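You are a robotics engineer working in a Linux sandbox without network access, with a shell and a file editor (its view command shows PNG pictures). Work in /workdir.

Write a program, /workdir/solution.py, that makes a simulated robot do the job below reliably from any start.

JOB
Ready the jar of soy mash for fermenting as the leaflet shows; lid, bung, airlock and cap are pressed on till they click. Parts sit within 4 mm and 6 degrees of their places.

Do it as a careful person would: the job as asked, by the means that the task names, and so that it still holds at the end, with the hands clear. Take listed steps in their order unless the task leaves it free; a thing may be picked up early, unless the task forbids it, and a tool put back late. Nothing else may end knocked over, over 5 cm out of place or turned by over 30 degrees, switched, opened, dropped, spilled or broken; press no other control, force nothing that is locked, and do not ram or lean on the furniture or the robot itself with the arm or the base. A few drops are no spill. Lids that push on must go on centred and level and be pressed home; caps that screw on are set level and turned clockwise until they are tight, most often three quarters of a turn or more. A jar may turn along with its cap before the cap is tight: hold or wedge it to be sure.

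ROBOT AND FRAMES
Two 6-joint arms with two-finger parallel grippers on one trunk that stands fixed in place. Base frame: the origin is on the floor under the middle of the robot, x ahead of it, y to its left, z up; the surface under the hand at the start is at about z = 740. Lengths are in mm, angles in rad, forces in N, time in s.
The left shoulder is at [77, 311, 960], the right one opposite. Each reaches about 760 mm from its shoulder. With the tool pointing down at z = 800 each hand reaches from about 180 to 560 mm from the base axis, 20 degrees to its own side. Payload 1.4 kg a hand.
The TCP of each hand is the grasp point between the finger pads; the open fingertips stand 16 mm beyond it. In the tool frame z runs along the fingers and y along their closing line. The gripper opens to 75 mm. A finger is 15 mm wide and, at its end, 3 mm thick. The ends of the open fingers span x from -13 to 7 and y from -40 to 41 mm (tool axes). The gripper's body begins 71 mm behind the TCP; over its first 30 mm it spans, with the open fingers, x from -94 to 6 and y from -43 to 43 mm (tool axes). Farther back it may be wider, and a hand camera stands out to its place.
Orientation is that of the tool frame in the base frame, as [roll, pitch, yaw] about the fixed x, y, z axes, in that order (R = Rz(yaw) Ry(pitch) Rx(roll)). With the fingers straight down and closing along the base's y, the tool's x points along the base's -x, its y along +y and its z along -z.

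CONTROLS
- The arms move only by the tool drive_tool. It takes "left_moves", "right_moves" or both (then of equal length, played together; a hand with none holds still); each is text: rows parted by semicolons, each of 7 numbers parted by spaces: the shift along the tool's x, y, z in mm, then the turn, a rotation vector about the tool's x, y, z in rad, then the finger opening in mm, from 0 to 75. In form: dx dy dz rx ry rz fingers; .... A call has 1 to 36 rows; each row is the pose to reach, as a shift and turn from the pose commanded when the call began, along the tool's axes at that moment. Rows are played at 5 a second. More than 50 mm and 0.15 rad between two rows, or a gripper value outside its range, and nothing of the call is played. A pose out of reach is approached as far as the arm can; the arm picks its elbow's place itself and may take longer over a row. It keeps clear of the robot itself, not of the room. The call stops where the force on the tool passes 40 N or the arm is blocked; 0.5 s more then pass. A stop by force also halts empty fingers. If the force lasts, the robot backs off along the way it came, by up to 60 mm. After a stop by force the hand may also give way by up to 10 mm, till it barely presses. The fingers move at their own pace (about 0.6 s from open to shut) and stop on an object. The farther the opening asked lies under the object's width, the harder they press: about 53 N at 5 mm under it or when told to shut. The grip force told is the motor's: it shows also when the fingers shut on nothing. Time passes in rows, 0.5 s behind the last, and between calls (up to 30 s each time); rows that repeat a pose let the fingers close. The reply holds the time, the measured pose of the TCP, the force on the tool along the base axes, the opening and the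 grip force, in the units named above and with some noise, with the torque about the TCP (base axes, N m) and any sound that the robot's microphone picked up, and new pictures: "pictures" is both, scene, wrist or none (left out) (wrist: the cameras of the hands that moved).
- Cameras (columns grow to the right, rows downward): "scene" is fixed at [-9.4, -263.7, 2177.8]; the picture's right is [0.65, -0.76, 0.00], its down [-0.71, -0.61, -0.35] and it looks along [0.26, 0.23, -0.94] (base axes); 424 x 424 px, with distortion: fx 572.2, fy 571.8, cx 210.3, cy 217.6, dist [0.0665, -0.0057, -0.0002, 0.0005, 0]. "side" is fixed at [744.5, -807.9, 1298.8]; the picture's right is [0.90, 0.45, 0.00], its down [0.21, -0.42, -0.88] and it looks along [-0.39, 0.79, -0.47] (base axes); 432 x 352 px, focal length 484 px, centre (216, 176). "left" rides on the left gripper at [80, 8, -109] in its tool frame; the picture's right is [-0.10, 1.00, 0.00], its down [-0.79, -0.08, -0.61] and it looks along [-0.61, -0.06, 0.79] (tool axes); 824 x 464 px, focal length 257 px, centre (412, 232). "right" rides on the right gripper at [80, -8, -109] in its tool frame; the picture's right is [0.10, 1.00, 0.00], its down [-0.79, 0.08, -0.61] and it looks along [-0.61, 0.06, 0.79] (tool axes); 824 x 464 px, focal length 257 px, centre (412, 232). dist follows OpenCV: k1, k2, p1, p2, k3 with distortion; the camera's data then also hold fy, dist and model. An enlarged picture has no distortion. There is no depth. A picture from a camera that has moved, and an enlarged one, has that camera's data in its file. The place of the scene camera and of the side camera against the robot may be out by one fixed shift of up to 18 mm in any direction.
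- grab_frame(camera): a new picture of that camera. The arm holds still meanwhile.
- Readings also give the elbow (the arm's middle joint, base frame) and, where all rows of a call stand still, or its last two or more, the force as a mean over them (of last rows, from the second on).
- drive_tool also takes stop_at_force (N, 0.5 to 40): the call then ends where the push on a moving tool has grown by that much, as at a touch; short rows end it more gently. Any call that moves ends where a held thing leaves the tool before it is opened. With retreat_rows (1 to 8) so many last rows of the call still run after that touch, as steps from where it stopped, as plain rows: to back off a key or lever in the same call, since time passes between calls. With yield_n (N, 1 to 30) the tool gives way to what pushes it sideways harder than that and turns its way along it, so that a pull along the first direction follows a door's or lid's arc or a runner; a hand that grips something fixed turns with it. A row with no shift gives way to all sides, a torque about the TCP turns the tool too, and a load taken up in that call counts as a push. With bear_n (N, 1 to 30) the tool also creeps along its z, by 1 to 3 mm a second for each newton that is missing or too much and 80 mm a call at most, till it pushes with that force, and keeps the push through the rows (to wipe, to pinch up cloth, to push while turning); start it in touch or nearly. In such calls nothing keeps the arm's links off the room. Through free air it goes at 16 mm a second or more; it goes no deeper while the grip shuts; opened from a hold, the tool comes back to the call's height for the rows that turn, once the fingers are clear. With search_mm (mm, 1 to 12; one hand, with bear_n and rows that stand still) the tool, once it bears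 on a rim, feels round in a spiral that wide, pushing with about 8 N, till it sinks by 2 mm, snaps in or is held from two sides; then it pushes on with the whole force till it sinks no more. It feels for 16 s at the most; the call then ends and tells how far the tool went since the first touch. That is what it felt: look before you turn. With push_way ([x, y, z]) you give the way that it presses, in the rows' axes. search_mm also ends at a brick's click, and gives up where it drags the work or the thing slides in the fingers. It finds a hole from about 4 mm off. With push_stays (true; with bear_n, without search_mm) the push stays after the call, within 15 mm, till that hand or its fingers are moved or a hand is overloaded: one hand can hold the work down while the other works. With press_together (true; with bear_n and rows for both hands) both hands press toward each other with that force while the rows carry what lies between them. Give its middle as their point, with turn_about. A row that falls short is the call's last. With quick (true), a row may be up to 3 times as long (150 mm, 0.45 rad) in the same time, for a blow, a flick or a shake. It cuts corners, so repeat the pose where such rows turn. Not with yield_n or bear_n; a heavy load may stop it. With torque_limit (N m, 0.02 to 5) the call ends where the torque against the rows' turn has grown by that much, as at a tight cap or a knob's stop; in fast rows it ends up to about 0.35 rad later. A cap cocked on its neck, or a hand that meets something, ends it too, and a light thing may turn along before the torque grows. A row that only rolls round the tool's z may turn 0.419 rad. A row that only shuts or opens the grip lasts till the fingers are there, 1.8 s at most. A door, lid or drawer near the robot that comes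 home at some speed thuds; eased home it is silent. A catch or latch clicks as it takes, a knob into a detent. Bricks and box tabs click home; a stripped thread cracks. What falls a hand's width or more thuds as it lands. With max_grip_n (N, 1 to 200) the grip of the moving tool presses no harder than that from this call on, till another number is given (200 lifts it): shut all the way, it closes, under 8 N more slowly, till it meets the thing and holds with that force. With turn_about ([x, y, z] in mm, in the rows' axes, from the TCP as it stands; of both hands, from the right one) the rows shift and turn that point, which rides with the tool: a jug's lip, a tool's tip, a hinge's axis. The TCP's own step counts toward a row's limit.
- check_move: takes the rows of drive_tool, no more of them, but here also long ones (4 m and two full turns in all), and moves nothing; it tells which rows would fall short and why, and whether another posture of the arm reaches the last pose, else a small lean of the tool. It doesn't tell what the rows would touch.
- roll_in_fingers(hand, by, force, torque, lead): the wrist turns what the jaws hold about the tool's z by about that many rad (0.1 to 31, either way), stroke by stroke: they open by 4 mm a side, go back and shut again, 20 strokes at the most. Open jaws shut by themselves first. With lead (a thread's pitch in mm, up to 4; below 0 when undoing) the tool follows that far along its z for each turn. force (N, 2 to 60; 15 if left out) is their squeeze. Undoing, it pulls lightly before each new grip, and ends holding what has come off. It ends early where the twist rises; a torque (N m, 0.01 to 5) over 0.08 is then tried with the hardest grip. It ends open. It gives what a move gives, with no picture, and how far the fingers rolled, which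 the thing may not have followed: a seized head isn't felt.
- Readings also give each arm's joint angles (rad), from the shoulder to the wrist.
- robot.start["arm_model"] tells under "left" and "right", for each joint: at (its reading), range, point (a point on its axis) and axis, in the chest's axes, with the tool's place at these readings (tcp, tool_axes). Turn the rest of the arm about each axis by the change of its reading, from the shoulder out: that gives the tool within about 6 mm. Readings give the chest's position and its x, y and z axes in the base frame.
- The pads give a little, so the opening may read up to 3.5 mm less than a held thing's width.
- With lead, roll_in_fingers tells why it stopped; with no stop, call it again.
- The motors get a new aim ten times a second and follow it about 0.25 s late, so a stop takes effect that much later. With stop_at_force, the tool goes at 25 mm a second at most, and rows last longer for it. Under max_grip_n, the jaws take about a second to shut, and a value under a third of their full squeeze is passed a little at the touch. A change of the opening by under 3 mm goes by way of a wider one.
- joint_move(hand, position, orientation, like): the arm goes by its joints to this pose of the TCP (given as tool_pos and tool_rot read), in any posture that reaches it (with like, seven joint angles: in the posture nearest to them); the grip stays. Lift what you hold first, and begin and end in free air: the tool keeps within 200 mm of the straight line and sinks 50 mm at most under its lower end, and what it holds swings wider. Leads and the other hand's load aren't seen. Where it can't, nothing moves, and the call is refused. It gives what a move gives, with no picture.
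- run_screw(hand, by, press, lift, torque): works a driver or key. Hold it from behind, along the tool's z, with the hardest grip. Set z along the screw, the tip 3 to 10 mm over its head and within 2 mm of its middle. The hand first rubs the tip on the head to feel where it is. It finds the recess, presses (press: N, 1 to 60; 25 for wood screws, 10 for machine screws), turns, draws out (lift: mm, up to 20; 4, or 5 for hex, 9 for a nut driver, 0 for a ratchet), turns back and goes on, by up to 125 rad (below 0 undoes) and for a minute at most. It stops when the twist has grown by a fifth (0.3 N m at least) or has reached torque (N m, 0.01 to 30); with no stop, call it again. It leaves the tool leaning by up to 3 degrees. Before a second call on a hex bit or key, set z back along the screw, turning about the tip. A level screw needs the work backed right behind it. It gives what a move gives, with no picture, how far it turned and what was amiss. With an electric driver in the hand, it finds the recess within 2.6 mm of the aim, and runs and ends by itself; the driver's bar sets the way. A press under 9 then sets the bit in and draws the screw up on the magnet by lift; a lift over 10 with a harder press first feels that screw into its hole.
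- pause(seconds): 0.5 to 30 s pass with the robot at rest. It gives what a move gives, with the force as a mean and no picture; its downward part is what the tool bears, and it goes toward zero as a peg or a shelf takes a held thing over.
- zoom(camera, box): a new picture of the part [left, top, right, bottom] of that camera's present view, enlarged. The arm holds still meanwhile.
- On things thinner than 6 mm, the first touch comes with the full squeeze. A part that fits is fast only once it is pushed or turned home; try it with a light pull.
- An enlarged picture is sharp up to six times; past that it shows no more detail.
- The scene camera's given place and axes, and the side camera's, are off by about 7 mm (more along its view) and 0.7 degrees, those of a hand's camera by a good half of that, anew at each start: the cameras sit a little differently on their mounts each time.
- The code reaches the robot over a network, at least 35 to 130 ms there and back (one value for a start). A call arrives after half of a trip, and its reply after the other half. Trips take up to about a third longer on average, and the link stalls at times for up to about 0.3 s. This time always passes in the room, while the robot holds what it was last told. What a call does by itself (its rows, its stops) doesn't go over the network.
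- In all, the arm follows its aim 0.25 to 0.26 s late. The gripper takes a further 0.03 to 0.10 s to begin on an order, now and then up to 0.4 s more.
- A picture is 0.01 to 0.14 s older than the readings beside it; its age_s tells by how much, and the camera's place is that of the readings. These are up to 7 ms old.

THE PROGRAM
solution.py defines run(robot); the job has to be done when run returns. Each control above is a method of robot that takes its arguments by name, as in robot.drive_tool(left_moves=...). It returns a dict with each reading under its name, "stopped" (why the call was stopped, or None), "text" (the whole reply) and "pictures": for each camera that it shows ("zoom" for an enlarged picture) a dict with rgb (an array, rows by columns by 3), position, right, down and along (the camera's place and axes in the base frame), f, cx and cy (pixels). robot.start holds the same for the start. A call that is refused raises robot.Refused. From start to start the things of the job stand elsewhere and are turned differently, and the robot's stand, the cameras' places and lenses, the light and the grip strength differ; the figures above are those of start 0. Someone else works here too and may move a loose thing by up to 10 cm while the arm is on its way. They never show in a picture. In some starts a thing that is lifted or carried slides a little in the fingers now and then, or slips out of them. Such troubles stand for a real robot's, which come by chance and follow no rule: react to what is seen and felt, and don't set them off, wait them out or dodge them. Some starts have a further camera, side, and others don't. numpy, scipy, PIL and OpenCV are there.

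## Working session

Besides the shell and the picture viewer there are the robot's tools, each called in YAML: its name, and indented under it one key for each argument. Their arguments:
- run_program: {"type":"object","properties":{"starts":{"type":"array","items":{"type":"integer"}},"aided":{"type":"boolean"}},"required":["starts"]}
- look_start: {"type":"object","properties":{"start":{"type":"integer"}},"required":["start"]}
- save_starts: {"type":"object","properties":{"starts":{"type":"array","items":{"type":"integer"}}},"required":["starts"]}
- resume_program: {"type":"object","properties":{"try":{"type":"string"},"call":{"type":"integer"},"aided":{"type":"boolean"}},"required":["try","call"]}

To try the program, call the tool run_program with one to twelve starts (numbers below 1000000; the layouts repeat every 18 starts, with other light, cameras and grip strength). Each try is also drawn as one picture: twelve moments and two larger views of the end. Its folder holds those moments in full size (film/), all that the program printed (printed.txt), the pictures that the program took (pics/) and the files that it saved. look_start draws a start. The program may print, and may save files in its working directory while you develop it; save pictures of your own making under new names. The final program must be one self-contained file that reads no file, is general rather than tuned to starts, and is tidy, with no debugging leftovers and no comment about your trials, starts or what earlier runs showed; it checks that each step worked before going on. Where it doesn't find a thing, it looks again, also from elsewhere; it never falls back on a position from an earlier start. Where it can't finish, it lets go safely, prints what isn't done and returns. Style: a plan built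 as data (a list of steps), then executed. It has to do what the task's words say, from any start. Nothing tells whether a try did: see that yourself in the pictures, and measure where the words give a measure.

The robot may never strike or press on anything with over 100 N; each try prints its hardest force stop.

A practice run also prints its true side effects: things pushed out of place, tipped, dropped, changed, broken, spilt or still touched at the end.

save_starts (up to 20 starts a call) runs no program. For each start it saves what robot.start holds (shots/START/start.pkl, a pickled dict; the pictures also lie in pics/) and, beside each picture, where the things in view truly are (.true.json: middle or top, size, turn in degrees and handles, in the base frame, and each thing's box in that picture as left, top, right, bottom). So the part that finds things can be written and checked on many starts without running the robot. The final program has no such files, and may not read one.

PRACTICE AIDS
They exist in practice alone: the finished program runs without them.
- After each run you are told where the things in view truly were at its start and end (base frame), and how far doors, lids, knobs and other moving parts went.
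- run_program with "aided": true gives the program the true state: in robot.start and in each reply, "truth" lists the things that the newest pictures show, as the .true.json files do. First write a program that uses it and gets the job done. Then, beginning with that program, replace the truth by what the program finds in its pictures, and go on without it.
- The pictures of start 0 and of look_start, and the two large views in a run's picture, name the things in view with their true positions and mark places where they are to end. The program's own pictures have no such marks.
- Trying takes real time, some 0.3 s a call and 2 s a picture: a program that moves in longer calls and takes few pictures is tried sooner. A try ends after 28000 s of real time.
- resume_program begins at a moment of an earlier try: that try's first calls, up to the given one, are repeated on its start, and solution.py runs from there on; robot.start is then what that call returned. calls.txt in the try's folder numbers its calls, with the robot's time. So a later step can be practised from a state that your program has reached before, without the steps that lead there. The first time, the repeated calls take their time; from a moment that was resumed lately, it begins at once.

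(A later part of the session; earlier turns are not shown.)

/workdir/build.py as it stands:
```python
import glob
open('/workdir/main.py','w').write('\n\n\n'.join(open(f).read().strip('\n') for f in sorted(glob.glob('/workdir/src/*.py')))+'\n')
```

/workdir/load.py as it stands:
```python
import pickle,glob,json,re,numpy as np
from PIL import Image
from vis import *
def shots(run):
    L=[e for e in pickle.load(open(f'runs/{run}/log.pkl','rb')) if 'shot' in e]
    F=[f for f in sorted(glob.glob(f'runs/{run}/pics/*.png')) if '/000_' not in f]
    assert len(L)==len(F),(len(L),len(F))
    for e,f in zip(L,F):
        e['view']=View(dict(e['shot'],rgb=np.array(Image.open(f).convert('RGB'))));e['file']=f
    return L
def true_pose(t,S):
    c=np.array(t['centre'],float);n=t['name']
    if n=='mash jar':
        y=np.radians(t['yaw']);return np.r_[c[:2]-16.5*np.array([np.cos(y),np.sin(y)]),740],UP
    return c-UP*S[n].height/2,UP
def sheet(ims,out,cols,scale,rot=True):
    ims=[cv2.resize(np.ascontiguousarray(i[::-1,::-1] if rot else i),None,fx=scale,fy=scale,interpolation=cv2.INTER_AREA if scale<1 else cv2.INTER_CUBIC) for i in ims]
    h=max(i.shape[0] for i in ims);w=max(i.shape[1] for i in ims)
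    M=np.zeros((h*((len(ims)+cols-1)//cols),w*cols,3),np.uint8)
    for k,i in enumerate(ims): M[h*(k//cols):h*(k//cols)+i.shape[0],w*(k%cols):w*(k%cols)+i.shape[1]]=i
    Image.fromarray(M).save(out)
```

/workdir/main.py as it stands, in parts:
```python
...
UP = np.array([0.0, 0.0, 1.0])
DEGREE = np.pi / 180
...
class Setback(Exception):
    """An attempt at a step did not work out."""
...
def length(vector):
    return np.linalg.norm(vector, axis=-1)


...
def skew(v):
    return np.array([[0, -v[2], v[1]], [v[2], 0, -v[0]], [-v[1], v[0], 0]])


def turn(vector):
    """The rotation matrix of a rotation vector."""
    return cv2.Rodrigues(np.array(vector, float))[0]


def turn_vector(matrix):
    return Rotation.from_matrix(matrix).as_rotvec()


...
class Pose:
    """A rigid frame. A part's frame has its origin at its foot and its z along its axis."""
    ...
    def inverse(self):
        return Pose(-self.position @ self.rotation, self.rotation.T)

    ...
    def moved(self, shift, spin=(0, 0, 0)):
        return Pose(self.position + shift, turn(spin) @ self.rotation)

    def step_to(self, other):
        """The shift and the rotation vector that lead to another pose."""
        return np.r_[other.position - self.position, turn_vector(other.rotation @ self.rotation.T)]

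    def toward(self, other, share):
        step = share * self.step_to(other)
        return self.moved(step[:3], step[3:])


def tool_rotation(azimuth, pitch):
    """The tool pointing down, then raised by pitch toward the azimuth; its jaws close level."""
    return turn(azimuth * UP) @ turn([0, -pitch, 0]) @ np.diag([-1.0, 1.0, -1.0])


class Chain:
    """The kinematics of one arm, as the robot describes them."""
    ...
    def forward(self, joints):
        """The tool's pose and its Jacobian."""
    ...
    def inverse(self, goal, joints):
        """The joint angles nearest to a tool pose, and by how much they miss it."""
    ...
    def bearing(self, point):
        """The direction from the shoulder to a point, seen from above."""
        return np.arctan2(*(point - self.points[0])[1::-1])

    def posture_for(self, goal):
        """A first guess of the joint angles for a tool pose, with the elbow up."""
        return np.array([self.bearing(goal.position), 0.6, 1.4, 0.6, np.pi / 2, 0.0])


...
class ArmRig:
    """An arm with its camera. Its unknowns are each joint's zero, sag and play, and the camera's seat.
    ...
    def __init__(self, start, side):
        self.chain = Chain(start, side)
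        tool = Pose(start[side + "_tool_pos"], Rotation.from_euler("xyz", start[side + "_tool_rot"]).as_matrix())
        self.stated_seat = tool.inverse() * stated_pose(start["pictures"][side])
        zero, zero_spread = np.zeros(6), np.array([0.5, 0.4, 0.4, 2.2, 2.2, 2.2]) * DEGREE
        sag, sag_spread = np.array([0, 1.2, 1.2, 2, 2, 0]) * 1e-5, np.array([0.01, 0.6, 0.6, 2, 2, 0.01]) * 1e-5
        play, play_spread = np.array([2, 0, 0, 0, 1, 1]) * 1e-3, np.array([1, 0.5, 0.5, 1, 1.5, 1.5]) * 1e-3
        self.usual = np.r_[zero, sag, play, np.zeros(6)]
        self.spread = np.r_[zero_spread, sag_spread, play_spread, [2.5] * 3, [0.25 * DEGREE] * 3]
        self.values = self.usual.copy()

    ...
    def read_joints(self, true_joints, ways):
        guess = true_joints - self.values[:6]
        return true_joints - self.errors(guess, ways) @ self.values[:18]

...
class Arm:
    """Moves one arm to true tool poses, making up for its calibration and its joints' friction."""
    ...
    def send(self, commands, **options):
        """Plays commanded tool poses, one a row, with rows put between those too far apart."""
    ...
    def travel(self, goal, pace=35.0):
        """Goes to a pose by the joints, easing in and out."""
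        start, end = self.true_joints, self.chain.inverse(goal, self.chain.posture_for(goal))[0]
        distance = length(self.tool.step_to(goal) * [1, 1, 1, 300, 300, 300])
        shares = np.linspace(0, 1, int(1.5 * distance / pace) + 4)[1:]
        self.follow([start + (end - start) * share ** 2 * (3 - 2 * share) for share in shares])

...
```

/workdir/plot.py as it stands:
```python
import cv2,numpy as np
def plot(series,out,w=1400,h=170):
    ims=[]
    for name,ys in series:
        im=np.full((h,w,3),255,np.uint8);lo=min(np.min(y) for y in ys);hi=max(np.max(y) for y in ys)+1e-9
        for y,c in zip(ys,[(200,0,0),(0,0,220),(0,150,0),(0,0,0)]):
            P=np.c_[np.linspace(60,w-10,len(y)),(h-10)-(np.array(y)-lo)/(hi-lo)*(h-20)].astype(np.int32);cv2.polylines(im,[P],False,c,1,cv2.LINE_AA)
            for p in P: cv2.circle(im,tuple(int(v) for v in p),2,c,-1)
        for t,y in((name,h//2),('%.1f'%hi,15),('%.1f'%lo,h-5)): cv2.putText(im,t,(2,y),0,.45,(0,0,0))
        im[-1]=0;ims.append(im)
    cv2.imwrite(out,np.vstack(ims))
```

```bash
cd /workdir
cat > solution.py <<'E'
import sys,os,pickle
os.environ['OMP_NUM_THREADS']='1'
sys.path.insert(0,'/workdir')
from main import *
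def run(robot):
    np.set_printoptions(suppress=True,linewidth=200,precision=1)
    out=open('out.txt','w',buffering=1);sys.stdout=out
    a=Arm(robot,'right');rng=np.random.default_rng(0)
    p=np.array([520,0,930.]);az=a.chain.bearing(p);g=Pose(p,tool_rotation(az,38*DEGREE));a.travel(g);B=turn(az*UP)
    def go(qs): a.send([a.chain.forward(q)[0] for q in qs])
    def err(q): e=a.chain.forward(q)[0].step_to(a.reading);return e[:3]@B
    for j,AA in ((0,range(6,24,2)),(2,range(14,50,4)),(3,range(14,59,5))):
        R=[]
        for A in AA:
            r=[]
            for s in(1,1,-1,-1):
                q=a.joints.copy();go([q,q+np.eye(6)[j]*A*s/1000,q]);r.append(err(q)[1 if j==0 else 0]*s)
            R.append('%d:'%A+','.join('%.1f'%x for x in r))
        print('pulse j',j+1,'  '.join(R))
    q0=a.joints.copy()
    for name,top,n,rep in(('fast',np.array([16,0,38,45,25,25]),20,1),('slow',np.array([14,0,32,35,22,22]),14,2)):
        E=[]
        for i in range(10):
            q=q0+rng.normal(0,.004,6);q[1]=a.joints[1]
            go([q+top*np.array([1,1,1,-1,-1,1])/1000*s*(-1)**k for k,s in enumerate(np.linspace(1,.3,n)) for _ in range(rep)]+[q]);E.append(err(q))
        print(name,np.array(E).T)
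    E=[]
    for i in range(8):
        q=a.joints.copy();go([q+np.eye(6)[1]*s for s in np.linspace(0,0.028,6)]);E.append(err(q))
        if i%2: q=a.joints.copy();go([q-np.eye(6)[1]*s for s in np.linspace(0,0.045,6)])
    print('down',np.array(E).T)
E
```

```text
(no output)
```

run_program:
  starts: [2]
  aided: true

```text
start 2: the program ran to its end; ended at 270 s after 142 calls; force stops 0; side effects: none; picture: runs/016_start2/film.png
truly, at the start (base frame, mm): mash jar middle [514.0, 45.0, 800.0], turned -82.0 degrees; pressing plate middle [528.0, 380.0, 773.0], turned -90.0 degrees; stoneware weight middle [423.0, 385.0, 758.0], turned -90.0 degrees; stoneware weight middle [423.0, 295.0, 758.0], turned -90.0 degrees; sealing ring middle [518.0, 215.0, 754.0], turned -90.0 degrees; airlock float middle [583.0, -372.0, 754.0], turned -101.0 degrees; dial thermometer middle [238.0, -96.0, 750.0], turned -108.0 degrees; jar lid middle [529.0, -148.0, 765.0], turned -19.0 degrees; bored bung middle [394.0, -254.0, 761.0], turned 5.0 degrees; airlock middle [574.0, -250.0, 783.0], turned 23.0 degrees; airlock cap middle [329.0, -120.0, 747.0], turned 49.0 degrees; weight board middle [483.0, 290.0, 745.0], turned -90.0 degrees; airlock board middle [483.0, -210.0, 765.0], turned -90.0 degrees
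truly, at the end (base frame, mm): mash jar middle [514.0, 45.0, 800.0], turned -82.0 degrees; pressing plate middle [528.0, 380.0, 773.0], turned -90.0 degrees; stoneware weight middle [423.0, 385.0, 758.0], turned -90.0 degrees; stoneware weight middle [423.0, 295.0, 758.0], turned -90.0 degrees; sealing ring middle [518.0, 215.0, 754.0], turned -90.0 degrees; airlock float middle [583.0, -372.0, 754.0], turned -101.0 degrees; dial thermometer middle [238.0, -96.0, 750.0], turned -108.0 degrees; jar lid middle [529.0, -148.0, 765.0], turned -19.0 degrees; bored bung middle [394.0, -254.0, 761.0], turned 5.0 degrees; airlock middle [574.0, -250.0, 783.0], turned 23.0 degrees; airlock cap middle [329.0, -120.0, 747.0], turned 49.0 degrees; jar leaflet middle [743.0, 95.0, 873.0], turned -96.0 degrees; airlock board middle [483.0, -210.0, 765.0], turned -90.0 degrees; weight board middle [483.0, 290.0, 745.0], turned -90.0 degrees
```

```bash
cd /workdir && cat runs/016_start2/out.txt
```

```text
pulse j 1 6:-1.1,-0.7,0.6,-0.1  8:0.5,0.3,0.2,0.6  10:-0.7,0.1,-0.8,0.1  12:0.9,-1.4,-0.1,0.9  14:0.8,1.0,1.0,0.4  16:1.0,-0.1,1.3,1.9  18:0.4,1.7,2.1,1.0  20:2.0,0.6,1.8,1.5  22:1.7,1.1,2.5,1.6
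pulse j 3 14:-0.5,-0.3,0.0,-0.3  18:-0.8,-1.2,-0.1,-0.6  22:-1.1,-3.1,-1.1,-2.1  26:-1.0,0.0,-0.8,0.1  30:-4.3,-2.4,-1.6,-0.6  34:-2.8,-2.2,-1.8,-4.0  38:-2.2,-3.8,-2.6,-2.7  42:-2.4,-3.4,-2.9,-2.1  46:-3.0,-2.5,-3.3,-2.6
pulse j 4 14:-0.2,-0.5,-0.4,-0.6  19:-0.9,-0.8,-1.5,-0.6  24:-0.5,-0.4,-2.2,0.2  29:-1.1,-0.2,-0.7,-1.4  34:-3.5,-1.4,-1.5,-2.1  39:-2.2,-1.4,-2.7,-1.2  44:-2.2,-3.4,-1.8,-0.8  49:-0.4,-0.9,-2.3,-2.0  54:-1.4,-2.6,-2.0,-2.4
fast [[-2.4 -0.6 -0.5  0.6 -0.2 -0.1 -0.8 -0.7 -1.4 -1.6]
 [-1.9 -0.3 -0.8 -0.7 -1.3 -0.5 -1.3 -1.1 -1.1 -2. ]
 [-2.7 -0.6  0.3  0.6  1.2  0.7  0.2  0.4 -0.8 -3.5]]
slow [[-0.9  0.3 -1.8 -0.6 -0.8  0.4 -2.3 -1.1 -1.1  0.9]
 [-1.  -2.4 -0.7 -1.5 -1.5 -1.  -1.5 -0.8 -0.4  0. ]
 [ 0.4  0.8 -3.8  0.6 -0.1 -2.2 -2.  -1.5  0.3  0. ]]
down [[ -0.9  -0.7  -0.2  -0.7  -0.2  -0.4   0.   -2.6]
 [ -0.5   0.6  -1.    0.4   0.4  -0.3   0.2   0. ]
 [ -6.4  -6.6  -8.4  -8.3  -8.4  -5.6  -7.4 -12.7]]
```

```bash
cd /workdir && cat > src/50_arm.py <<'E'
# ---------------------------------------------------------------------------------- arms

class Arm:
    """Moves one arm to true tool poses, making up for its calibration and its joints' friction."""

    STIFFNESS = np.array([80, 80, 80, 10, 10, 10]) * 1000.0
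    FRICTION = np.array([4.5, 14, 10, 9, 7, 6]) * 1e-3

    def __init__(self, robot, side):
        self.robot, self.side = robot, side
        self.rig = ArmRig(robot.start, side)
        self.chain = self.rig.chain
        self.ways = np.ones(6)
        self.kicks = np.array([11, 22, 16, 16, 14, 12]) * 1e-3
        self.opening = 75.0
        self.clicks = 0
        self.read(robot.start)
        self.command = self.reading
        self.read(robot.joint_move(hand=side, position=list(robot.start[side + "_tool_pos"]),
                                   orientation=list(robot.start[side + "_tool_rot"]),
                                   like=list(robot.start[side + "_joint angles"])))

    def read(self, reply):
        rotation = Rotation.from_euler("xyz", reply[self.side + "_tool_rot"]).as_matrix()
        self.reading = Pose(reply[self.side + "_tool_pos"], rotation)
        coarse = np.array(reply[self.side + "_joint angles"])[Chain.JOINTS]
        self.joints = self.chain.inverse(self.reading, coarse)[0]
        self.width = reply[self.side + "_gripper_width"]
        self.force = np.array(reply[self.side + "_wrist_force"])
        self.clicks += "click" in reply["text"]

    @property
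    def true_joints(self):
        return self.rig.true_joints(self.joints, self.ways)

    @property
    def tool(self):
        return self.chain.forward(self.true_joints)[0]

    def send(self, aims, **options):
        """Plays the motors' aims, one a row, with rows put between those too far apart."""
        poses, commands = [], [self.chain.forward(aim)[0] for aim in aims]
        for before, after in zip([self.command] + commands, commands):
            step = before.step_to(after)
            count = int(max(length(step[:3]) / 48, length(step[3:]) / 0.14)) + 1
            poses += [before.toward(after, i / count) for i in range(1, count)] + [after]
        for first in range(0, len(poses), 36):
            batch = poses[first:first + 36]
            steps = [self.command.inverse() * pose for pose in batch]
            rows = [np.r_[step.position, turn_vector(step.rotation), self.opening] for step in steps]
            text = "; ".join(" ".join(f"{number:.5f}" for number in row) for row in rows)
            reply = self.robot.drive_tool(**{self.side + "_moves": text}, **options)
            self.read(reply)
            self.command = self.reading if reply["stopped"] else batch[-1]
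            if reply["stopped"]:
                raise Setback(f"the {self.side} arm {reply['stopped']}")

    def follow(self, path):
        """Leads the joints through true angles, each aimed past its goal by its friction while it moves."""
        last, aims, lead = self.true_joints, [], np.zeros(6)
        for joints in path:
            moving = abs(joints - last) > 3e-3
            self.ways = np.where(moving, np.sign(joints - last), self.ways)
            last, lead = np.where(moving, joints, last), np.where(moving, self.ways * self.FRICTION, lead)
            aims.append(self.rig.read_joints(joints, self.ways) + lead)
        self.send(aims + [aims[-1], aims[-1] - lead])

    def solve(self, goal, near=None):
        """The true joint angles for a tool pose, or None if it lies beyond comfortable reach."""
        joints, miss = self.chain.inverse(goal, self.chain.posture_for(goal) if near is None else near)
        spare = np.minimum(joints - self.chain.limits[0], self.chain.limits[1] - joints)
        return joints if miss < 0.5 and spare.min() > 0.1 and spare[2] > 0.3 else None

    def travel(self, goal, pace=35.0):
        """Goes to a pose by the joints, easing in and out."""
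        start, end = self.true_joints, self.chain.inverse(goal, self.chain.posture_for(goal))[0]
        distance = length(self.tool.step_to(goal) * [1, 1, 1, 300, 300, 300])
        shares = np.linspace(0, 1, int(1.5 * distance / pace) + 4)[1:]
        self.follow([start + (end - start) * share ** 2 * (3 - 2 * share) for share in shares])

    def glide(self, goal, pace=8.0):
        """Goes to a pose along a straight line."""
        tool, joints, path = self.tool, self.true_joints, []
        distance = length(tool.step_to(goal) * [1, 1, 1, 200, 200, 200])
        for share in np.linspace(0, 1, int(distance / pace) + 2)[1:]:
            joints = self.chain.inverse(tool.toward(goal, share), joints)[0]
            path.append(joints)
        self.follow(path)

    def settle(self, goal, point=np.zeros(3), tolerance=0.4):
        """Brings a point of the tool onto its goal by short kicks, which move a sticking joint a little at a time."""
        weights = np.array([1, 1, 0.3, 25, 25, 10])
        for _ in range(14):
            tool, jacobian = self.chain.forward(self.true_joints)
            jacobian[:3] -= skew(tool.rotation @ point) @ jacobian[3:]
            jacobian *= weights[:, None]
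            miss = (tool * Pose(point)).step_to(goal * Pose(point)) * weights
            if length(miss) < tolerance:
                return
            ease = np.array([400, 40, 40, 20, 20, 10]) if length(miss) < 2 else np.full(6, 5)
            step = np.linalg.solve(jacobian.T @ jacobian + np.diag(ease ** 2), jacobian.T @ miss)
            step *= abs(step) * length(jacobian.T) > 0.4 * tolerance
            before = self.joints
            self.send([before + step + np.sign(step) * self.kicks] + [before + step] * 2)
            gone = self.joints - before
            self.ways = np.where(abs(gone) > 3e-3, np.sign(gone), self.ways)
            short = np.clip((step - gone) * np.sign(step), -0.004, 0.004)
            self.kicks = np.clip(self.kicks + 0.8 * short, 0.7 * self.FRICTION, 4 * self.FRICTION)

    def set_fingers(self, opening, **options):
        self.opening = float(np.clip(opening, 0, 75))
        self.send([self.joints] * 2, **options)
E
python3 build.py
cat > solution.py <<'E'
import sys,os,pickle
os.environ['OMP_NUM_THREADS']='1'
sys.path.insert(0,'/workdir')
from main import *
def run(robot):
    np.set_printoptions(suppress=True,linewidth=200,precision=1)
    out=open('out.txt','w',buffering=1);sys.stdout=out
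    a=Arm(robot,'right');rng=np.random.default_rng(0);sd=a.send;H=[]
    def send(aims,**k): sd(aims,**k);H.append(a.tool.step_to(g)[:3]@B)
    a.send=send
    for p in([520,0,930.],[450,-350,860.],[530,-40,890.]):
        p=np.array(p);az=a.chain.bearing(p);g=Pose(p,tool_rotation(az,38*DEGREE));B=turn(az*UP);a.travel(g);print('travel',H.pop())
        for i in range(3):
            g=g.moved(rng.normal(0,1.2,3));a.settle(g);print('  settle',' '.join('%.1f/%.1f/%.0f'%tuple(h) for h in H),np.degrees(a.tool.step_to(g)[3:]),(a.kicks*1000).round());H.clear()
            g=g.moved([0,0,-8]);a.glide(g,3);print('  down',H.pop())
E
```

```text
(no output)
```

run_program:
  starts: [2]
  aided: true

```text
start 2: the program ran to its end; ended at 117 s after 84 calls; force stops 0; side effects: none; picture: runs/017_start2/film.png
truly, at the start (base frame, mm): mash jar middle [514.0, 45.0, 800.0], turned -82.0 degrees; pressing plate middle [528.0, 380.0, 773.0], turned -90.0 degrees; stoneware weight middle [423.0, 385.0, 758.0], turned -90.0 degrees; stoneware weight middle [423.0, 295.0, 758.0], turned -90.0 degrees; sealing ring middle [518.0, 215.0, 754.0], turned -90.0 degrees; airlock float middle [583.0, -372.0, 754.0], turned -101.0 degrees; dial thermometer middle [238.0, -96.0, 750.0], turned -108.0 degrees; jar lid middle [529.0, -148.0, 765.0], turned -19.0 degrees; bored bung middle [394.0, -254.0, 761.0], turned 5.0 degrees; airlock middle [574.0, -250.0, 783.0], turned 23.0 degrees; airlock cap middle [329.0, -120.0, 747.0], turned 49.0 degrees; weight board middle [483.0, 290.0, 745.0], turned -90.0 degrees; airlock board middle [483.0, -210.0, 765.0], turned -90.0 degrees
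truly, at the end (base frame, mm): mash jar middle [514.0, 45.0, 800.0], turned -82.0 degrees; pressing plate middle [528.0, 380.0, 773.0], turned -90.0 degrees; stoneware weight middle [423.0, 385.0, 758.0], turned -90.0 degrees; stoneware weight middle [423.0, 295.0, 758.0], turned -90.0 degrees; sealing ring middle [518.0, 215.0, 754.0], turned -90.0 degrees; airlock float middle [583.0, -372.0, 754.0], turned -101.0 degrees; dial thermometer middle [238.0, -96.0, 750.0], turned -108.0 degrees; jar lid middle [529.0, -148.0, 765.0], turned -19.0 degrees; bored bung middle [394.0, -254.0, 761.0], turned 5.0 degrees; airlock middle [574.0, -250.0, 783.0], turned 23.0 degrees; airlock cap middle [329.0, -120.0, 747.0], turned 49.0 degrees; airlock board middle [483.0, -210.0, 765.0], turned -90.0 degrees; jar leaflet middle [743.0, 95.0, 873.0], turned -96.0 degrees; weight board middle [483.0, 290.0, 745.0], turned -90.0 degrees
```

```bash
cd /workdir && cat runs/017_start2/out.txt
```

```text
travel [1.3 0.3 0.1]
  settle -0.1/0.1/-0 [-0.5 -0.  -0.4] [11. 22. 17. 14. 11. 10.]
  down [ 0.1  0.8 -0.6]
  settle  [-0.1  0.   0.1] [11. 22. 17. 14. 11. 10.]
  down [ 0.4  1.  -0.3]
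  settle 1.3/-0.0/1 -0.1/0.6/-1 -0.6/0.4/-1 1.7/-0.1/3 1.0/-0.4/1 -1.6/0.4/-1 1.9/-0.4/1 0.5/-0.7/-0 0.3/-0.1/0 -0.1/-0.3/1 -0.3/0.2/-2 1.1/0.0/2 -0.8/-0.3/-1 1.6/0.6/0 [ 0.4 -0.6  0.1] [11. 24. 14. 14. 11. 10.]
  down [0.7 0.3 0. ]
travel [-0.1 -0.3  0. ]
  settle -0.2/-0.8/-0 0.6/-0.7/1 0.2/-0.5/1 0.0/-0.4/-0 0.4/0.7/2 0.3/0.7/1 -0.1/0.4/-1 0.5/0.4/1 -0.1/-0.5/0 -0.2/-0.4/0 0.3/-0.5/0 0.3/-0.5/0 -0.2/0.3/0 -0.1/-0.2/0 [ 0.7 -0.2  1.7] [11. 18. 11. 11.  5.  8.]
  down [2.3 0.1 2.1]
  settle 0.8/-0.6/1 0.8/-0.4/1 0.3/-1.6/0 -0.7/-0.4/-0 1.1/0.1/1 0.7/0.5/1 0.2/-0.7/-0 -0.1/0.3/0 -0.1/0.3/0 -0.1/0.4/0 -0.0/0.5/0 0.0/-0.6/-0 [ 0.2 -0.1  1.2] [11. 18.  8. 11. 11.  9.]
  down [ 1.8 -0.9  1.9]
  settle 0.1/-0.8/0 -0.6/-0.0/0 1.1/-0.4/1 -0.3/1.0/0 -0.3/0.5/-0 -0.1/0.4/0 0.0/-0.6/-0 0.0/-0.7/-0 -0.0/-0.5/-0 -0.1/0.6/-0 [-0.  -0.2  0.3] [14. 21. 12. 13.  6. 11.]
  down [1.9 0.3 2.2]
travel [-0.9  1.7  0.1]
  settle -0.5/-1.2/-0 2.2/0.3/1 -1.0/-0.7/-0 0.5/-0.3/0 -1.5/-0.3/-1 -0.4/-0.0/-1 -0.2/-0.3/-1 -0.3/-0.3/-1 1.9/0.5/2 -1.7/0.5/-2 1.3/0.6/3 -0.0/0.3/1 -0.0/0.2/1 [ 0.1 -0.2  0.3] [14. 24. 13.  8. 11. 10.]
  down [ 2.2 -0.   2.3]
  settle 0.2/1.1/1 0.2/0.8/1 0.1/-0.1/0 [ 0.3 -0.1  0.2] [12. 23.  8.  6. 10. 10.]
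  down [-0.8 -1.   0. ]
  settle 0.5/-0.1/1 0.6/0.3/1 -0.4/-0.1/0 0.1/-0.2/1 [0.4 0.1 0.8] [12. 23. 10.  6.  9.  8.]
  down [-0.8 -0.3  0.9]
```

```bash
cd /workdir && python3 - <<'E'
s=open('src/50_arm.py').read()
i=s.index('    def settle(');j=s.index('    def set_fingers')
s=s[:i]+'''    def jacobian_at(self, point):
        """The Jacobian of a point that rides with the tool."""
        tool, jacobian = self.chain.forward(self.true_joints)
        jacobian[:3] -= skew(tool.rotation @ point) @ jacobian[3:]
        return jacobian

    def settle(self, goal, point=np.zeros(3), tolerance=0.4):
        """Brings a point of the tool onto its goal, sideways exactly. The wrist alone makes the last steps."""
        for _ in range(16):
            miss = (self.tool * Pose(point)).step_to(goal * Pose(point))
            jacobian = self.jacobian_at(point)
            step = np.zeros(6)
            if length(miss[:2]) > 3 or length(miss[3:5]) > 1.2 * DEGREE:
                step = np.linalg.solve(jacobian, miss)
            elif length(miss[:2]) > tolerance or abs(miss[2]) > 1.5:
                step[[1, 3, 4]] = np.linalg.lstsq(jacobian[:3, [1, 3, 4]], miss[:3], rcond=0.05)[0]
                step *= abs(step) * length(jacobian[:3].T) > [0, 1.2, 0, 0.6 * tolerance, 0.6 * tolerance, 0]
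            if not step.any():
                return
            self.kick(step)

    def kick(self, step):
        """Moves sticking joints a little, by a short pulse whose size is learnt."""
        before, which = self.joints, ((step > 0).astype(int), np.arange(6))
        self.send([before + step + np.sign(step) * self.kicks[which]] + [before + step] * 2)
        gone = self.joints - before
        self.ways = np.where(abs(gone) > 4e-3, np.sign(gone), self.ways)
        short = np.clip((step - gone) * np.sign(step), -0.005, 0.005)
        self.kicks[which] = np.clip(self.kicks[which] + short, 0, 4 * self.FRICTION)

    def dip(self, depth):
        """Lowers the tool by the shoulder alone, while the other joints stick."""
        angle = depth / -self.jacobian_at(np.zeros(3))[2, 1] + self.FRICTION[1]
        shares = np.linspace(0, 1, int(depth / 2) + 4)[1:]
        self.ways[1] = 1
        self.send([self.joints + np.eye(6)[1] * angle * share for share in shares])

'''+s[j:]
s=s.replace("self.kicks = np.array([11, 22, 16, 16, 14, 12]) * 1e-3","self.kicks = np.tile(1.4 * self.FRICTION, (2, 1))")
open('src/50_arm.py','w').write(s)
s=open('src/30_cameras.py').read()
s=s.replace("np.array([2, 0, 0, 0, 1, 1]) * 1e-3","np.array([2, 0, 0, 0, 0, 0]) * 1e-3")
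open('src/30_cameras.py','w').write(s)
E
python3 build.py
cat > solution.py <<'E'
import sys,os,pickle
os.environ['OMP_NUM_THREADS']='1'
sys.path.insert(0,'/workdir')
from main import *
def run(robot):
    np.set_printoptions(suppress=True,linewidth=200,precision=1)
    out=open('out.txt','w',buffering=1);sys.stdout=out
    a=Arm(robot,'right');rng=np.random.default_rng(0);sd=a.send;H=[]
    def send(aims,**k): sd(aims,**k);H.append(a.tool.step_to(g)[:3]@B)
    a.send=send
    for p in([520,0,930.],[450,-350,860.],[530,-40,890.]):
        p=np.array(p);az=a.chain.bearing(p);g=Pose(p,tool_rotation(az,38*DEGREE));B=turn(az*UP);a.travel(g);print('travel',H.pop())
        for i in range(4):
            g=Pose(p+rng.normal(0,1.5,3),g.rotation);a.glide(g);a.settle(g);print('  settle',' '.join('%.1f/%.1f/%.0f'%tuple(h) for h in H),np.degrees(a.tool.step_to(g)[3:]),(a.kicks[:,3:5].ravel()*1000).round(),end='');H.clear()
            J=a.jacobian_at(np.zeros(3))[:3,1];g=a.tool.moved(J/-J[2]*5);a.dip(5);print('  dip',H.pop())
E
```

```text
(no output)
```

run_program:
  starts: [2]
  aided: true

```text
start 2: the program ran to its end; ended at 106 s after 73 calls; force stops 0; side effects: none; picture: runs/018_start2/film.png
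truly, at the start (base frame, mm): mash jar middle [514.0, 45.0, 800.0], turned -82.0 degrees; pressing plate middle [528.0, 380.0, 773.0], turned -90.0 degrees; stoneware weight middle [423.0, 385.0, 758.0], turned -90.0 degrees; stoneware weight middle [423.0, 295.0, 758.0], turned -90.0 degrees; sealing ring middle [518.0, 215.0, 754.0], turned -90.0 degrees; airlock float middle [583.0, -372.0, 754.0], turned -101.0 degrees; dial thermometer middle [238.0, -96.0, 750.0], turned -108.0 degrees; jar lid middle [529.0, -148.0, 765.0], turned -19.0 degrees; bored bung middle [394.0, -254.0, 761.0], turned 5.0 degrees; airlock middle [574.0, -250.0, 783.0], turned 23.0 degrees; airlock cap middle [329.0, -120.0, 747.0], turned 49.0 degrees; weight board middle [483.0, 290.0, 745.0], turned -90.0 degrees; airlock board middle [483.0, -210.0, 765.0], turned -90.0 degrees
truly, at the end (base frame, mm): mash jar middle [514.0, 45.0, 800.0], turned -82.0 degrees; pressing plate middle [528.0, 380.0, 773.0], turned -90.0 degrees; stoneware weight middle [423.0, 385.0, 758.0], turned -90.0 degrees; stoneware weight middle [423.0, 295.0, 758.0], turned -90.0 degrees; sealing ring middle [518.0, 215.0, 754.0], turned -90.0 degrees; airlock float middle [583.0, -372.0, 754.0], turned -101.0 degrees; dial thermometer middle [238.0, -96.0, 750.0], turned -108.0 degrees; jar lid middle [529.0, -148.0, 765.0], turned -19.0 degrees; bored bung middle [394.0, -254.0, 761.0], turned 5.0 degrees; airlock middle [574.0, -250.0, 783.0], turned 23.0 degrees; airlock cap middle [329.0, -120.0, 747.0], turned 49.0 degrees; airlock board middle [483.0, -210.0, 765.0], turned -90.0 degrees; jar leaflet middle [743.0, 95.0, 873.0], turned -96.0 degrees; weight board middle [483.0, 290.0, 745.0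], turned -90.0 degrees
```

```bash
cd /workdir && cat runs/018_start2/out.txt
```

```text
travel [ 1.2  0.3 -0.1]
  settle 0.6/1.5/-0 0.7/1.0/-0 -0.3/0.0/-1 [-0.7 -0.1 -0.1] [13. 13. 13. 10.]  dip [-0.3 -1.2 -2.7]
  settle 1.0/0.1/4 -0.8/0.5/3 0.2/-0.8/3 -0.1/-0.6/0 -0.2/-0.8/-0 -0.0/0.7/0 -0.1/-0.7/-0 -0.0/0.2/-0 [0.4 0.4 0.3] [ 9.  9. 15.  3.]  dip [ 0.7 -0.   0.9]
  settle 0.5/1.2/-0 -0.0/1.2/-0 -0.3/-0.1/-0 [-0.5 -0.2 -0.4] [ 9. 12. 15.  3.]  dip [ 0.6  0.  -0.7]
  settle 2.2/0.8/8 0.2/0.5/0 0.4/-0.4/0 0.4/-0.0/0 0.1/-0.1/-0 [-0.4  0.  -0.2] [11. 10. 15.  4.]  dip [-0.3 -0.5  1.5]
travel [0.9 0.1 1.7]
  settle -0.3/0.1/-0 [ 0.1  0.2 -0. ] [11. 10. 15.  4.]  dip [0.3 0.  1.5]
  settle 0.6/-0.4/2 -0.3/-0.4/-2 0.3/-0.5/0 0.3/-0.4/1 0.3/-0.4/1 0.2/0.5/1 -0.0/-0.6/0 0.1/-0.3/0 [ 0.2 -0.1  0.2] [12. 11. 15. 12.]  dip [ 0.  -0.5  1.8]
  settle 1.0/0.3/1 -0.4/-0.2/1 0.3/0.0/1 [-0.1  0.1  0. ] [ 8. 16. 17. 12.]  dip [0.3 0.7 2.3]
  settle 0.1/0.3/1 [-0.1 -0.3 -0.3] [ 8. 16. 17. 12.]  dip [-0.2 -0.8  0.7]
travel [-1.  0.  1.]
  settle -0.6/-0.7/-0 0.6/0.9/0 0.5/0.4/1 -0.7/-0.7/-0 0.9/0.6/1 1.0/-0.7/1 -0.0/-0.3/1 [-0.1 -0.2  0. ] [ 9.  9. 14.  9.]  dip [-0.2  0.4  0.3]
  settle 0.1/-0.0/3 0.4/0.3/3 2.0/0.5/3 1.1/-0.4/0 0.6/-0.2/-0 -0.4/-0.4/0 0.5/0.7/1 -0.1/-0.1/1 [-0.5  0.6 -0.3] [ 7.  8. 20. 11.]  dip [-0.5 -0.5 -0.7]
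  settle 1.6/-0.5/5 0.9/0.0/2 0.3/-0.4/1 0.3/0.3/1 0.3/-0.3/1 0.4/0.1/1 [0.5 0.2 0.5] [ 9. 10. 20.  7.]  dip [-0.4 -0.2 -0.3]
  settle 1.3/-0.0/2 0.2/0.8/-0 0.4/0.0/-0 -0.1/-0.2/-1 [-0.5  0.3 -0.2] [ 9.  8. 20.  7.]  dip [ 0.1 -0.2  0.6]
```

```bash
cd /workdir
python3 - <<'E'
from load import *
ims=[]
for s in (0,6):
    L=shots(f'004_start{s}');print([(i,e.get('name')) for i,e in enumerate(L)])
    ims+=[e['view'].rgb.astype(np.uint8)[:,160:664] for e in L if e.get('name')=='mash jar']
print(len(ims));sheet(ims[:4],'/tmp/a.png',4,1.0)
E
```

```text
[(0, None), (1, 'bored bung'), (2, None), (3, 'bored bung'), (4, None), (5, 'airlock cap'), (6, None), (7, 'airlock cap'), (8, None), (9, 'airlock float'), (10, None), (11, 'airlock float'), (12, None), (13, 'dial thermometer'), (14, None), (15, 'dial thermometer'), (16, None), (17, 'airlock'), (18, None), (19, 'airlock'), (20, None), (21, 'jar lid'), (22, None), (23, 'jar lid'), (24, None), (25, 'mash jar'), (26, None), (27, 'mash jar'), (28, None), (29, 'stoneware weight'), (30, None), (31, 'stoneware weight'), (32, None), (33, 'pressing plate'), (34, None), (35, 'pressing plate'), (36, None), (37, 'sealing ring'), (38, None), (39, 'sealing ring'), (40, None), (41, 'mash jar'), (42, None), (43, 'mash jar')]
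[(0, None), (1, 'bored bung'), (2, None), (3, 'bored bung'), (4, None), (5, 'airlock cap'), (6, None), (7, 'airlock cap'), (8, None), (9, 'airlock float'), (10, None), (11, 'airlock float'), (12, None), (13, 'dial thermometer'), (14, None), (15, 'dial thermometer'), (16, None), (17, 'airlock'), (18, None), (19, 'airlock'), (20, None), (21, 'jar lid'), (22, None), (23, 'jar lid'), (24, None), (25, 'mash jar'), (26, None), (27, 'mash jar'), (28, None), (29, 'stoneware weight'), (30, None), (31, 'stoneware weight'), (32, None), (33, 'pressing plate'), (34, None), (35, 'pressing plate'), (36, None), (37, 'sealing ring'), (38, None), (39, 'sealing ring'), (40, None), (41, 'mash jar'), (42, None), (43, 'mash jar')]
8
```

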